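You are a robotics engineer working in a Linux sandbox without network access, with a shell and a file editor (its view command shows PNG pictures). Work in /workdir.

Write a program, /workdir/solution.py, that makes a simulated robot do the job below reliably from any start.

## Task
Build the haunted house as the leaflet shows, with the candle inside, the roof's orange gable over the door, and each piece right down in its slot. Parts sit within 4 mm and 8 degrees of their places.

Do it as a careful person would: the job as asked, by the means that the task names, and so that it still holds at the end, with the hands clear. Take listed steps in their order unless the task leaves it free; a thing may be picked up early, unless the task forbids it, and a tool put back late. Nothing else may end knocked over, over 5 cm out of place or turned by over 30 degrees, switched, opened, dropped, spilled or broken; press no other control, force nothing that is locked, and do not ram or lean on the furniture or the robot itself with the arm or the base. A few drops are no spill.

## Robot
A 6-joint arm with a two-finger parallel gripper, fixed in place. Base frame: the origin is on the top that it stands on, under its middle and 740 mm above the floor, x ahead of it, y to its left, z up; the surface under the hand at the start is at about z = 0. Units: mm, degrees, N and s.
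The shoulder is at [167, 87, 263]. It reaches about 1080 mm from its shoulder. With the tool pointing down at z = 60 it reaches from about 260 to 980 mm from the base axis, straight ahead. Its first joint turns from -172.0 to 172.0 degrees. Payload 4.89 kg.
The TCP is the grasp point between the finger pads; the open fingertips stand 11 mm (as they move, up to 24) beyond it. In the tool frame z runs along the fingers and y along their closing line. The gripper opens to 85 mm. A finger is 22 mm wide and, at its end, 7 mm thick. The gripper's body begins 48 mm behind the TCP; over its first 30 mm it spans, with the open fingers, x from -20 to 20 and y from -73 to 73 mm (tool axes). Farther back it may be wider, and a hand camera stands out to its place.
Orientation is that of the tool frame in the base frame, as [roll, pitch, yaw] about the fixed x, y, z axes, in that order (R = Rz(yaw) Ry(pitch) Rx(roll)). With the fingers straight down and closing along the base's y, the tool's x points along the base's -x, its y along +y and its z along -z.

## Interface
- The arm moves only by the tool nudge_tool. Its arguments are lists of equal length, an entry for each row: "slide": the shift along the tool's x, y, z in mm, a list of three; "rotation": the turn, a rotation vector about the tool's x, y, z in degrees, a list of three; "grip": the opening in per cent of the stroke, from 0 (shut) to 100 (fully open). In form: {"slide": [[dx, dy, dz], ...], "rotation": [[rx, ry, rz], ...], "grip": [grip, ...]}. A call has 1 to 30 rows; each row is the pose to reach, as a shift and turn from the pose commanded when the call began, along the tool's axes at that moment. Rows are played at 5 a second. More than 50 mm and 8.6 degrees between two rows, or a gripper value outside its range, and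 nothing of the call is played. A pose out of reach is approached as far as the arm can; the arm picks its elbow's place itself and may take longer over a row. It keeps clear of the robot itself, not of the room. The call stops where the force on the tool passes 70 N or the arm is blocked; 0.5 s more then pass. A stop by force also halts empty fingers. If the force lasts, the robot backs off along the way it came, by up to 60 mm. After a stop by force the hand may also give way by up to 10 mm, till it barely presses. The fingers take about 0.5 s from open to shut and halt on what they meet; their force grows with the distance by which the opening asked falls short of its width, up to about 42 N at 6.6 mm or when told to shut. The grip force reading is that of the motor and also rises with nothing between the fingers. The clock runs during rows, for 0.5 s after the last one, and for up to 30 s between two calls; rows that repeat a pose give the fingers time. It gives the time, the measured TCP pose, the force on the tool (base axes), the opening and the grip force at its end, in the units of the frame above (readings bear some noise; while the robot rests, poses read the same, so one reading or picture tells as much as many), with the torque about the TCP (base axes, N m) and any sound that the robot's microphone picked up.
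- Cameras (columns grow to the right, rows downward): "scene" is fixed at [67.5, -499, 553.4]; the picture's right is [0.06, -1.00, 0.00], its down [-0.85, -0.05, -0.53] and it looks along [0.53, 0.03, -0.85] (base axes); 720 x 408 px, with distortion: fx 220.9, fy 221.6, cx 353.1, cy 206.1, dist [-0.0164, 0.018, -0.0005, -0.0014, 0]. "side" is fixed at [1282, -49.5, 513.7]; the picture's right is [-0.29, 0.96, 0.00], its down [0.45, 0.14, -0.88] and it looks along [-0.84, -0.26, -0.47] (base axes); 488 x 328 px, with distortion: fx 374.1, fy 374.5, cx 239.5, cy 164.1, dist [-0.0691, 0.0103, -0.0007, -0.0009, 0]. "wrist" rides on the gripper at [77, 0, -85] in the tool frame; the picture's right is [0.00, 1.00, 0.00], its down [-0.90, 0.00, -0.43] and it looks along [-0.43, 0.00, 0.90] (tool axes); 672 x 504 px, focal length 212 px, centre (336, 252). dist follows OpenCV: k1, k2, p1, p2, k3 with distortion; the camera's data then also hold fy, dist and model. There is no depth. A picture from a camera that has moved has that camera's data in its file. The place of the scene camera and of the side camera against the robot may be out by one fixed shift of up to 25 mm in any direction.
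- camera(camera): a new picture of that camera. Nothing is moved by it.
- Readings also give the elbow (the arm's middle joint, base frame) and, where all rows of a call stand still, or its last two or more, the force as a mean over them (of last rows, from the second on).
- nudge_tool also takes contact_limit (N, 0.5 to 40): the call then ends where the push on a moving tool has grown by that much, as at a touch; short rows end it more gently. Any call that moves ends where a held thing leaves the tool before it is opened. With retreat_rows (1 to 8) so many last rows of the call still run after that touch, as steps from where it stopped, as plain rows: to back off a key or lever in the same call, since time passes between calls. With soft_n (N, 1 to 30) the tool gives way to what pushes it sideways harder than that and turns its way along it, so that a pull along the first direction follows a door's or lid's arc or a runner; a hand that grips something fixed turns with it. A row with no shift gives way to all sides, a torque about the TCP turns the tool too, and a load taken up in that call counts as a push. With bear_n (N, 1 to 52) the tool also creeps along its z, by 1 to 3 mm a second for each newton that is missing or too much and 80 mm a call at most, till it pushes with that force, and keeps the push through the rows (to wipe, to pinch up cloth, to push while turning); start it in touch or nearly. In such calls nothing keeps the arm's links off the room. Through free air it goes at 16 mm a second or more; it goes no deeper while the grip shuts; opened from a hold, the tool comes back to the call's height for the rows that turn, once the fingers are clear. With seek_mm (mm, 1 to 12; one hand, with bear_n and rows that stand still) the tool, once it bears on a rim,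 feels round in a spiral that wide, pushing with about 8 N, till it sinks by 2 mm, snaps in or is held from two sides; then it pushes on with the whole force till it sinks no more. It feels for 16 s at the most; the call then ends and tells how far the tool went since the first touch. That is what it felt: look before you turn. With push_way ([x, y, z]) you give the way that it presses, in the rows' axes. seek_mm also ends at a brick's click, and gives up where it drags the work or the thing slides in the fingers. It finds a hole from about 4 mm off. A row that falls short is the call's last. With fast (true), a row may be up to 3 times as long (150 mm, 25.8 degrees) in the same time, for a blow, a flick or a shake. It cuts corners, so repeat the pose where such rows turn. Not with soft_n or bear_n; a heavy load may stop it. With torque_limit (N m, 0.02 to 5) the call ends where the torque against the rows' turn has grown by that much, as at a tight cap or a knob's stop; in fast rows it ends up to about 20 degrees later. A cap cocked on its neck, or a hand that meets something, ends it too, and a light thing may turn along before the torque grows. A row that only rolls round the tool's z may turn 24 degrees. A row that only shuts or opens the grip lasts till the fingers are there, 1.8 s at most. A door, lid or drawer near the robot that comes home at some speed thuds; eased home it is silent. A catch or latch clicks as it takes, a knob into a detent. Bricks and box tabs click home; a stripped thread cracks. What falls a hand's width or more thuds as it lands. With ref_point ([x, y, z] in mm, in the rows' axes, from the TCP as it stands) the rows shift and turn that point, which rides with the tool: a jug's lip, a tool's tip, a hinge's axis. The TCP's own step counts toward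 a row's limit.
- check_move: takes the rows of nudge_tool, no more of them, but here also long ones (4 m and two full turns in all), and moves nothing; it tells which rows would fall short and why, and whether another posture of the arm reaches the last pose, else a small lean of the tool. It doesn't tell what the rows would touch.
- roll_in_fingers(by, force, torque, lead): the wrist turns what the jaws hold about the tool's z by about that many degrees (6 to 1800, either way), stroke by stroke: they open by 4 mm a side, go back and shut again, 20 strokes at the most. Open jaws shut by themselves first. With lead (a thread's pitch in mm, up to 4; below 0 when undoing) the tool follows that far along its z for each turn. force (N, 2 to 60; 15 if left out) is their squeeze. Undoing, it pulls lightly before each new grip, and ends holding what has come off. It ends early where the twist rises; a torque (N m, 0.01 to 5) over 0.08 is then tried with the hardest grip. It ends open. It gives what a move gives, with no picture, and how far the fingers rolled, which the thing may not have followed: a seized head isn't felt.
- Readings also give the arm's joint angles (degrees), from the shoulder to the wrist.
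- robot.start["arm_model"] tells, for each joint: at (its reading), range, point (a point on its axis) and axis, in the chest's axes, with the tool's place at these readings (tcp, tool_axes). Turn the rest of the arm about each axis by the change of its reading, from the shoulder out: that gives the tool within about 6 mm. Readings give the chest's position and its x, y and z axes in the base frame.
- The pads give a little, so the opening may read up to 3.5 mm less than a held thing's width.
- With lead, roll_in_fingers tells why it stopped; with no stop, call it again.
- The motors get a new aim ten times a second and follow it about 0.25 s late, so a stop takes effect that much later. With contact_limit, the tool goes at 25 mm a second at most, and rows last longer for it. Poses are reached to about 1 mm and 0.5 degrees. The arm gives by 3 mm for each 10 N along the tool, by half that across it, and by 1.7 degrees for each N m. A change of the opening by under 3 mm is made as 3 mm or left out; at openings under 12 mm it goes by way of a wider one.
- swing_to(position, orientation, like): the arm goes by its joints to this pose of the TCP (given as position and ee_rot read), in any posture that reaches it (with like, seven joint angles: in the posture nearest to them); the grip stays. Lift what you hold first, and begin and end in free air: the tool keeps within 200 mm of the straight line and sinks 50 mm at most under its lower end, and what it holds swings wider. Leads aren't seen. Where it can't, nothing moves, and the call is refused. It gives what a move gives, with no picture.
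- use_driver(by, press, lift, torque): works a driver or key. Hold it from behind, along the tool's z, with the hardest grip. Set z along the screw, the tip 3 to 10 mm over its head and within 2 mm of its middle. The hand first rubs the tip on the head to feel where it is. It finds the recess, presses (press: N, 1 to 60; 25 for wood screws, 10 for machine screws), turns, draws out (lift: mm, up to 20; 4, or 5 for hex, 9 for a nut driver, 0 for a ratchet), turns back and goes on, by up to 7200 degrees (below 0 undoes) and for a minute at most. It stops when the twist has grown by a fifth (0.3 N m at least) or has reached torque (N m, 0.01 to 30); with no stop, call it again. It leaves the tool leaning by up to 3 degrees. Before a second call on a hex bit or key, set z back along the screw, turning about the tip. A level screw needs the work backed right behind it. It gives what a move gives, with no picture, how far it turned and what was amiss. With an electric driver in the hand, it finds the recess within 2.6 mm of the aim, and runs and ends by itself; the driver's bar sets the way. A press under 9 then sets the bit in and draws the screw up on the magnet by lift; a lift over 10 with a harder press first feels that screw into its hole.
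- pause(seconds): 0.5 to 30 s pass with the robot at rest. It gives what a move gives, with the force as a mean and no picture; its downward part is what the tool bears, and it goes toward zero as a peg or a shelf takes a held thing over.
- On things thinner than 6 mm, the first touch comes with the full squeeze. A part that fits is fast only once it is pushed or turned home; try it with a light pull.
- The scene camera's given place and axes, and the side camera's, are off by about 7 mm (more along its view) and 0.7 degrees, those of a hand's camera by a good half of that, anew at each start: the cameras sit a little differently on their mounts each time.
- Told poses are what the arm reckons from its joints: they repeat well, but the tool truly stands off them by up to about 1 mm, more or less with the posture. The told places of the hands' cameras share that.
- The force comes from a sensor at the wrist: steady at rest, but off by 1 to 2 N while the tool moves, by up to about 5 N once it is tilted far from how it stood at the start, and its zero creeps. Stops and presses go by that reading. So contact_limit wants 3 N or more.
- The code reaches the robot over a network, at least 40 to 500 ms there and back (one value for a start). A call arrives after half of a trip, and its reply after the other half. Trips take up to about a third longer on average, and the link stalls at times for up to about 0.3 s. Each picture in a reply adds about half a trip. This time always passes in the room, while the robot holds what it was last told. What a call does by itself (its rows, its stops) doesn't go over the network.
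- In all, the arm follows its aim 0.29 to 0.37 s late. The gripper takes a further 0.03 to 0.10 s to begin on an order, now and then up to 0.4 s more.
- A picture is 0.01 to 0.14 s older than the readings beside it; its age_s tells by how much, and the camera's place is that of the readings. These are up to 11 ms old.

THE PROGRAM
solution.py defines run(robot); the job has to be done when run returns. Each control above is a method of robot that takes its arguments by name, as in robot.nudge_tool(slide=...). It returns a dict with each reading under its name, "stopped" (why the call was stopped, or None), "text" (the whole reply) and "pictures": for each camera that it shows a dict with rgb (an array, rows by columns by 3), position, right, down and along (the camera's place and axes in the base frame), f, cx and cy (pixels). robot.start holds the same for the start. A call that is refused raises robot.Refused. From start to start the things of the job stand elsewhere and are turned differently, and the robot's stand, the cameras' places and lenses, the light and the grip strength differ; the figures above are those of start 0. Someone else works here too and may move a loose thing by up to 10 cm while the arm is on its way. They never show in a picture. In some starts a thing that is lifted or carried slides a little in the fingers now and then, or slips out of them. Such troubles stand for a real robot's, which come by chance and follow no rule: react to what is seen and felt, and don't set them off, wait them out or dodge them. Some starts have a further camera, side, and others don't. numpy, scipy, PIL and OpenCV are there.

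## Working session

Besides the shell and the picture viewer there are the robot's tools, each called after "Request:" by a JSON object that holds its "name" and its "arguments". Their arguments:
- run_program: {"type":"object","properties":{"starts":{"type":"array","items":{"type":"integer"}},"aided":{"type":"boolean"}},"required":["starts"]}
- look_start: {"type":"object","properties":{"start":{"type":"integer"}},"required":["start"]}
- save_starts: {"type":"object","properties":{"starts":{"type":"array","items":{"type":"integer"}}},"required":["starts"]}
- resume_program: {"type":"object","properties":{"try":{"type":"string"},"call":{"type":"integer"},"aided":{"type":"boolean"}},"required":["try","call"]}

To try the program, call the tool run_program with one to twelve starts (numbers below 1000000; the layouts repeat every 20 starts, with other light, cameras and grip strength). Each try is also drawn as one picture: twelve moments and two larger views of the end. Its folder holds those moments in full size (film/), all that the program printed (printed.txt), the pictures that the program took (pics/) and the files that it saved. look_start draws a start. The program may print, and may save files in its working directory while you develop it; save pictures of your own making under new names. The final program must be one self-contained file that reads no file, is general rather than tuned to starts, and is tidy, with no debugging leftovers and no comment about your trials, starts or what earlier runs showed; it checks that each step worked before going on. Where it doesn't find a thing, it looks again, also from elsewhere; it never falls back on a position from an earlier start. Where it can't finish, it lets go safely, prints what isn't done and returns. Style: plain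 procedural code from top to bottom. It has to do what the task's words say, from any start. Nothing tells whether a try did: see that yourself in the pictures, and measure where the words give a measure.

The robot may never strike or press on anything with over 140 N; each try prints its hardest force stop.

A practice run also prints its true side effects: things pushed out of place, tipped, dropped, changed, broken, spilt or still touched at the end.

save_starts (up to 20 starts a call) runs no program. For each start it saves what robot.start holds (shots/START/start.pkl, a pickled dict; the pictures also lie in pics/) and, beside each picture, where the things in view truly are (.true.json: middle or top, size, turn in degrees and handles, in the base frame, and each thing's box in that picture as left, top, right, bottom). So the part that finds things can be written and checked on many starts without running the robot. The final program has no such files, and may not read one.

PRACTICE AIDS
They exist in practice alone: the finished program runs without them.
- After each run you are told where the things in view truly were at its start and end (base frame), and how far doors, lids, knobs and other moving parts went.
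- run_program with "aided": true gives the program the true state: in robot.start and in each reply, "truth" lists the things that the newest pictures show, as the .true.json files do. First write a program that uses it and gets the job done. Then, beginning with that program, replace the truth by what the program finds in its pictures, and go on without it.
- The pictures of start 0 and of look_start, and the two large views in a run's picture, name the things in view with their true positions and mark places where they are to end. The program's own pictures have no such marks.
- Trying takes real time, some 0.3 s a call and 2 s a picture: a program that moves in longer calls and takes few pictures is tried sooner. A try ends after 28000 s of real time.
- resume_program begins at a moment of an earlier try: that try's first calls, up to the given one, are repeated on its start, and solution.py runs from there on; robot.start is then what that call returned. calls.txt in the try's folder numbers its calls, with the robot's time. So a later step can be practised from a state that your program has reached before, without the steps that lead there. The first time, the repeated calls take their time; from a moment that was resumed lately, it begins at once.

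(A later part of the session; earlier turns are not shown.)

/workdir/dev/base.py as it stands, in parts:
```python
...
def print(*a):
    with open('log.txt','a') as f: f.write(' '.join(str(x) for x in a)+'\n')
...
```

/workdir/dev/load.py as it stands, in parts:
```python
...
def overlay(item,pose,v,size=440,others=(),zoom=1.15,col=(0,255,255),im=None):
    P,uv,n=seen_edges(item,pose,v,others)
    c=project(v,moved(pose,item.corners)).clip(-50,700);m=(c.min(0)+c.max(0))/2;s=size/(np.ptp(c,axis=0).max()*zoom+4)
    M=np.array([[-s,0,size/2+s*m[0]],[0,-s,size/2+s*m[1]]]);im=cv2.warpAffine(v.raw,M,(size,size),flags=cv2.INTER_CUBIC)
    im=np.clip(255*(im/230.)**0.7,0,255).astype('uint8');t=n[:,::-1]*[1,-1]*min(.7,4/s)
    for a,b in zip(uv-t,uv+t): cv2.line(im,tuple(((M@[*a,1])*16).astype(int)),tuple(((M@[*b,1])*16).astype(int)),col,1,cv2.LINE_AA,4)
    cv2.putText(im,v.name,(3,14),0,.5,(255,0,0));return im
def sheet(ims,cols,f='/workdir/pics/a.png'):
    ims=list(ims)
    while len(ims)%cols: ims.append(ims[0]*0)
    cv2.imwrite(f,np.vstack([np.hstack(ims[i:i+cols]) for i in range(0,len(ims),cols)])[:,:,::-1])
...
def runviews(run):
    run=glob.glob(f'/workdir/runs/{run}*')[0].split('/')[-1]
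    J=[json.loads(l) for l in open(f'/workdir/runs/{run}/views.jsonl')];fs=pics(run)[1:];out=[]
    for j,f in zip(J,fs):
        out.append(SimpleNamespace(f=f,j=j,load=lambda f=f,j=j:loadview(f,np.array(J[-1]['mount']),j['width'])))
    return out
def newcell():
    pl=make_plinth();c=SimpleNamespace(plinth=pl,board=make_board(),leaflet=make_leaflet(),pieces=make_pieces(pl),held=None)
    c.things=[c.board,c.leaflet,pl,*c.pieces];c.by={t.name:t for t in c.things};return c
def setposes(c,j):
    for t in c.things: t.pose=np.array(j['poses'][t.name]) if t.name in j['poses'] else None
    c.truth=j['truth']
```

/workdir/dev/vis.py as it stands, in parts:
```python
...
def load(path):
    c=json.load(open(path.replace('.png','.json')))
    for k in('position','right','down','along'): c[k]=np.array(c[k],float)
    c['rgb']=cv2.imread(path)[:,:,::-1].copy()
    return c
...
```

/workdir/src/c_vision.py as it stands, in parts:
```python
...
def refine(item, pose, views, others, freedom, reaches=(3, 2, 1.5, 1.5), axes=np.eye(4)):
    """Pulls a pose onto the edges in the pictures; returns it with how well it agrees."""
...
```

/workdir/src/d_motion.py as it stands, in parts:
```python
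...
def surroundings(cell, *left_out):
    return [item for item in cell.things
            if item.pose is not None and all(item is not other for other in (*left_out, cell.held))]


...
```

```bash
cd /workdir; grep -A28 ROOF runs/017_start22/log.txt | cut -c1-220; echo; grep -A20 BAT runs/017_start23/log.txt | cut -c1-170; echo; tail -7 runs/017_start25/log.txt| cut -c1-170; grep SLID runs/017*/log.txt;  grep -h gap runs/017*/log.txt | cut -c1-20 | tr '\n' ' '
```

```text
ROOF
  confirm roof fit 0.78 paint 0.82 (-0.3 -0.1 1.0 | 0.2 0.5 -0.1) err [-0.1  0.7  0.4] yaw 0.0 tilt 1/0
   gable -1.0 59.633522 34.849846 19.212236
  grip roof 0 0 room 8.0 8.0 lean 1 0 tried 1
  hover roof 0.64 (-0.2 0.0 -0.0 | 0.0 0.0 0.0)
  shut F=[-0.3, -0.2, 0.7] w=18.2 g=38 off (-0.1 -0.2 -0.4 | 0.0 -0.1 0.1)
  lifted ok d=[-0.8 -0.2  0. ] tilt 1/0 w=18.2
  over seat ok d=[-0.7 -0.4  0.6] tilt 0/1 w=18.2
   update plinth 0.92 (-0.4 -0.0 0.0 | 0.0 0.0 0.0) err [0.4 0.4 0. ] yaw 0.0 tilt 0/0
  gap 0.9 (0, 0) (-0.3 0.1 -0.9 | -0.1 -0.0 0.1) F=[0.0, -0.8, 0.6] w=18.2 g=38 STOP
   update plinth 0.88 (0.2 0.1 0.0 | 0.0 0.0 -0.1) err [0.4 0.2 0. ] yaw -0.0 tilt 0/0
  confirm roof fit 0.77 paint 0.75 (0.1 0.7 0.2 | -0.1 -0.1 -0.0) err [0.9 0.3 0.3] yaw -0.0 tilt 0/0
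   gable -1.0 146.35197 70.348755 34.284046
BAT
  confirm bat fit 0.66 paint 0.46 (0.5 -0.2 0.7 | -0.1 -0.4 0.0) err [-0.4  0.4  1.2] yaw 0.0 tilt 0/0
  grip bat 2 0 room 6.3 6.2 lean 10 10 tried 3
  shut F=[-0.1, -0.4, 0.7] w=5.0 g=36 off (0.0 -0.1 0.1 | -0.1 0.1 -0.2)
  lifted ok d=[0.5 0.1 0.8] tilt 0/0 w=5.0
  over seat ok d=[0.3 0.7 1. ] tilt 0/0 w=5.0
   update roof 0.74 (-0.2 0.6 0.0 | 0.0 0.0 0.1) err [0.9 0.5 0.1] yaw 0.1 tilt 0/0
  gap -0.0 (0, 0) (0.0 -0.3 0.0 | 0.1 -0.1 -0.2) F=[0.1, -0.7, 1.1] w=5.0 g=35 STOP
   update roof 0.66 (-0.2 0.1 0.0 | 0.0 0.0 0.1) err [0.6 0.9 0.1] yaw 0.1 tilt 0/0
  confirm bat fit 0.47 paint 0.62 (-0.1 0.6 0.9 | -0.1 0.5 -0.1) err [ 0.4 -0.4  1.3] yaw -0.2 tilt 1/0
CHIMNEY
  confirm chimney fit 0.62 paint 0.71 (-0.6 -0.8 0.3 | 0.6 0.2 1.2) err [ 1.2  0.1 -0.9] yaw 179.6 tilt 86/85
  no grip chimney 4 {17: np.float64(3.2), 12: np.float64(3.2), (17, 1): 8, (12, 0): 8, (17, 0): 8, (12, 1): 8} {(12, 0), (17, 0), (17, 1), (12, 1)}

BAT
  confirm bat fit 0.66 paint 0.63 (0.2 0.1 -0.0 | -0.6 -0.3 0.1) err [-0.1  0.2  0.5] yaw -0.0 tilt 1/0
  grip bat 0 0 room 8.0 8.0 lean 0 0 tried 1
  shut F=[-0.2, -0.8, 0.0] w=4.8 g=22 off (0.4 0.0 -0.3 | 0.0 -0.3 0.2)
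  lifted ok d=[-0.   0.   1.1] tilt 0/0 w=4.8
  over seat ok d=[-0.2  0.   0.6] tilt 0/0 w=4.8
   update roof 0.78 (0.5 -0.6 0.0 | 0.0 0.0 0.2) err [-0.4 -0.3  0.1] yaw -0.1 tilt 0/0
  gap -0.1 (0, 0) (-0.0 -0.7 0.1 | 0.0 -0.0 0.0) F=[0.6, -0.9, 0.6] w=4.8 g=23 STOP
   update roof 0.61 (0.2 0.4 0.0 | 0.0 0.0 -0.1) err [ 0.  -0.3  0.1] yaw -0.4 tilt 0/0
  confirm bat fit 0.44 paint 0.69 (0.8 0.5 0.4 | -0.9 -1.1 1.1) err [-0.1 -0.7  0.8] yaw 0.8 tilt 1/0
  search bat [0.12, 0.12, 0.11, 0.1]
  search bat [0.16, 0.12, 0.11, 0.09]
  search bat [0.13, 0.08, 0.07, 0.07]
  search bat [0.07, 0.06, 0.06, 0.0]
  search bat [0.09, 0.06, 0.06, 0.05]
SETBACK the bat was not found

  hover roof 0.7 (-0.2 -0.0 -0.0 | 0.0 -0.0 0.0)
  shut F=[0.1, 0.5, 0.8] w=17.9 g=23 off (0.0 -0.4 -0.0 | 0.1 0.1 0.1)
  lifted ok d=[-0.1 -0.8  0.3] tilt 0/0 w=17.9
   stopped F=[-0.5, -0.2, 1.5] w=0.0 g=19 STOP stopped in row 8: the held thing left the tool; the commanded pose is now the measured one
   SOUND ['heard: thud']
SETBACK the roof slipped out of the fingers
DROPPED roof from K [109.  69. 230.] now (array([185.,  89.,  61.]), -178.0, 7)
  gap -1.0 (0, 0) (-   gap -0.0 (0, 0) (-   gap 0.2 (0, 0) (-0   gap -0.2 (0, 0) (0   gap -0.1 (0, 0) (-   gap 0.9 (0, 0) (-0   gap -0.0 (0, 0) (0   gap -0.6 (0, 0) (0   gap 0.3 (0, 0) (-0   gap 0.2 (0, 0) (0.   gap 0.7 (0, 0) (0.   gap 0.2 (0, 0) (0.   gap -0.4 (0, 0) (-   gap -0.1 (0, 0) (-   gap -1.0 (0, 0) (-   gap 0.1 (0, 0) (-0   gap 0.3 (0, 0) (-0   gap 0.2 (0, 0) (0.   gap 0.3 (0, 0) (-0 
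```

```bash
cd /workdir && cat > dev/t8.py <<'E'
exec(open('/workdir/dev/load.py').read())
c=newcell();ims=[]
for run in ('017_start23','017_start22'):
  R=runviews(run)
  ks=[i for i,r in enumerate(R) if r.j['held']=='bat']
  for k in (ks[0]-2,ks[-1]+1,ks[-1]+2):
    r=R[k];setposes(c,r.j);v=r.load();it=c.by['bat']
    p,f=refine(it,it.pose,[v],surroundings(c,it),np.array([3,3,3,0,0,0]));print(f)
    ims.append(overlay(it,p,v,440,surroundings(c,it)))
sheet(ims,3)
import pickle
s=pickle.load(open('shots/0/start.pkl','rb'));print({k:np.round(v,2).tolist() if k!='range' else v for k,v in s['arm_model'].items() if not isinstance(v,str)})
E
python dev/t8.py
```

```text
0.6992618360529365
0.3969260456752044
0.5249367158635037
0.6813648602974586
0.5513358836650686
0.37316660498040927Traceback (most recent call last):
  File "/workdir/dev/t8.py", line 12, in <module>
    s=pickle.load(open('shots/0/start.pkl','rb'));print({k:np.round(v,2).tolist() if k!='range' else v for k,v in s['arm_model'].items() if not isinstance(v,str)})
                                                           ~~~~~~~~^^^^^
    return _wrapfunc(a, 'round', decimals=decimals, out=out)
    return _wrapit(obj, method, *args, **kwds)
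    result = getattr(arr, method)(*args, **kwds)
numpy._core._exceptions._UFuncOutputCastingError: Cannot cast ufunc 'multiply' output from dtype('float64') to dtype('bool') with casting rule 'same_kind'
```

View /workdir/pics/a.png

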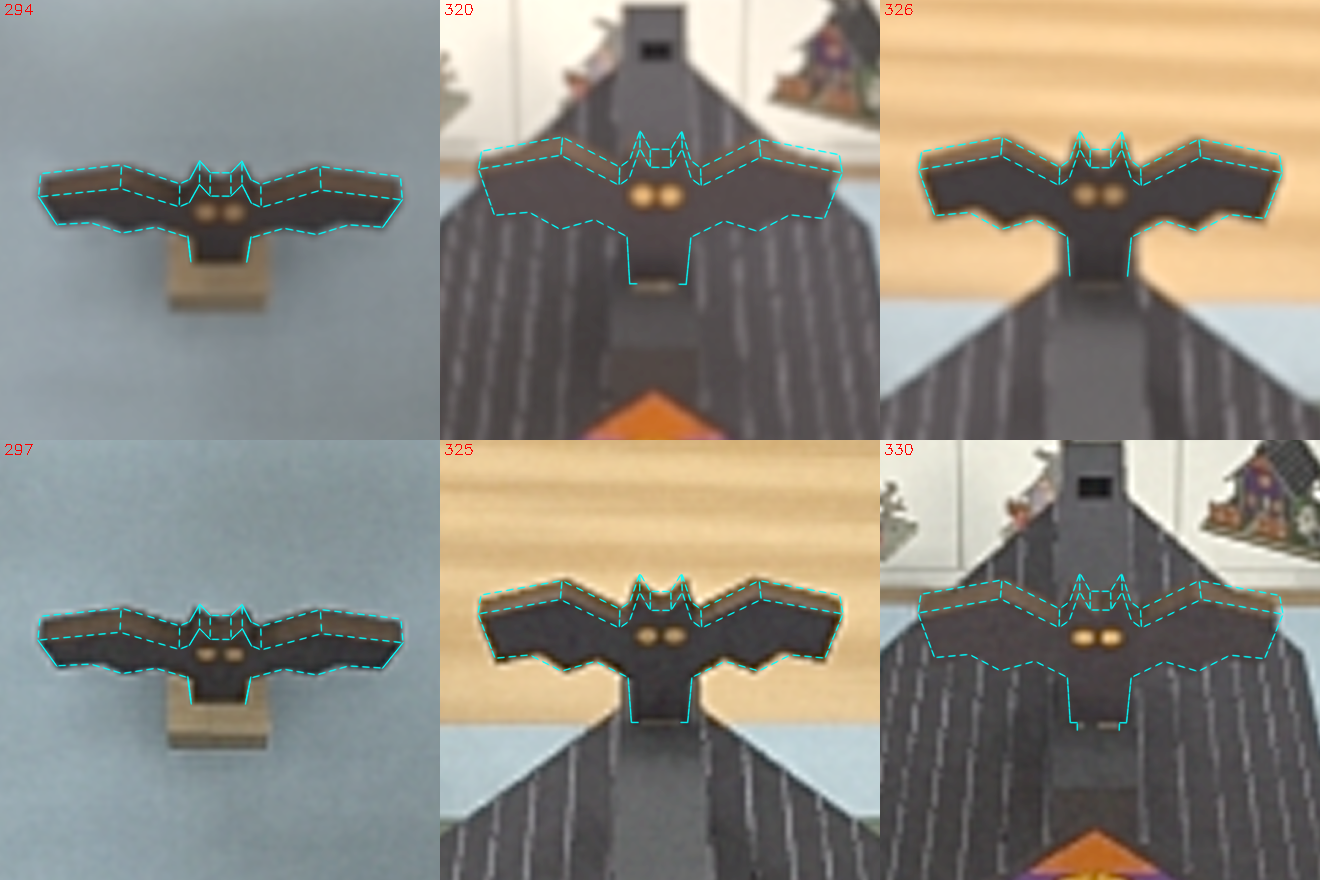

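```bash
cd /workdir && python - <<'E'
import pickle,numpy as np
for n in (0,2,12):
  s=pickle.load(open(f'shots/{n}/start.pkl','rb'));m=s['arm_model']
  if n==0:
    for k,v in m.items(): print(k,v)
  print(n,s['joint_angles'] if 'joint_angles' in s else list(s),s['elbow'])
E
python -c "import mujoco" ; python -c "import pybullet"; python -c "import numba"; cat > dev/t8.py <<'E'
exec(open('/workdir/dev/load.py').read())
ims=[cv2.imread(f'shots/{n}/pics/000_scene.png')[:,:,::-1] for n in (0,3,5,2,12,7)]
sheet(ims,2)
E
python dev/t8.py
```

```text
at [-51.05, 8.56, 0.0, 98.39, 106.94, 90.04, -51.03]
range [[-170.0, 170.0], [-95.0, 112.0], [0.0, 0.0], [2.0, 164.0], [-66.0, 273.0], [-170.0, 170.0], [-175.0, 175.0]]
point [[60.0, 0.0, 0.0], [167.3, 86.8, 0.0], [167.3, 86.8, 0.0], [105.2, -44.8, 420.3], [340.9, -336.4, 306.0], [439.7, -256.6, 306.0], [502.5, -334.3, 206.0]]
axis [[0.0, 0.0, 1.0], [0.7777, 0.6287, 0.0], [0.0, 0.0, 0.0], [0.7777, 0.6287, 0.0], [-0.7777, -0.6287, 0.0], [-0.6287, 0.7777, 0.0002], [-0.0007, -0.0002, -1.0]]
slides [False, False, False, False, False, False, False]
tcp [502.4, -334.4, 63.9]
tool_axes [[-1.0, 0.0003, 0.0007], [0.0003, 1.0, -0.0002], [-0.0007, -0.0002, -1.0]]
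0 ['stopped', 'text', 'time', 'position', 'ee_rot', 'wrist_force', 'ft_torque', 'gripper_width', 'grip_force', 'joint angles', 'elbow', 'chest position', 'chest axes', 'pictures', 'arm_model'] [104.9, -45.1, 683.0]
2 ['stopped', 'text', 'time', 'position', 'ee_rot', 'wrist_force', 'ft_torque', 'gripper_width', 'grip_force', 'joint angles', 'elbow', 'chest position', 'chest axes', 'pictures', 'arm_model'] [90.0, -7.1, 686.7]
12 ['stopped', 'text', 'time', 'position', 'ee_rot', 'wrist_force', 'ft_torque', 'gripper_width', 'grip_force', 'joint angles', 'elbow', 'chest position', 'chest axes', 'pictures', 'arm_model'] [-11.0, 43.1, 679.9]Traceback (most recent call last):
  File "<string>", line 1, in <module>
    import pybullet
ModuleNotFoundError: No module named 'pybullet'
Traceback (most recent call last):
  File "<string>", line 1, in <module>
    import numba
ModuleNotFoundError: No module named 'numba'
```

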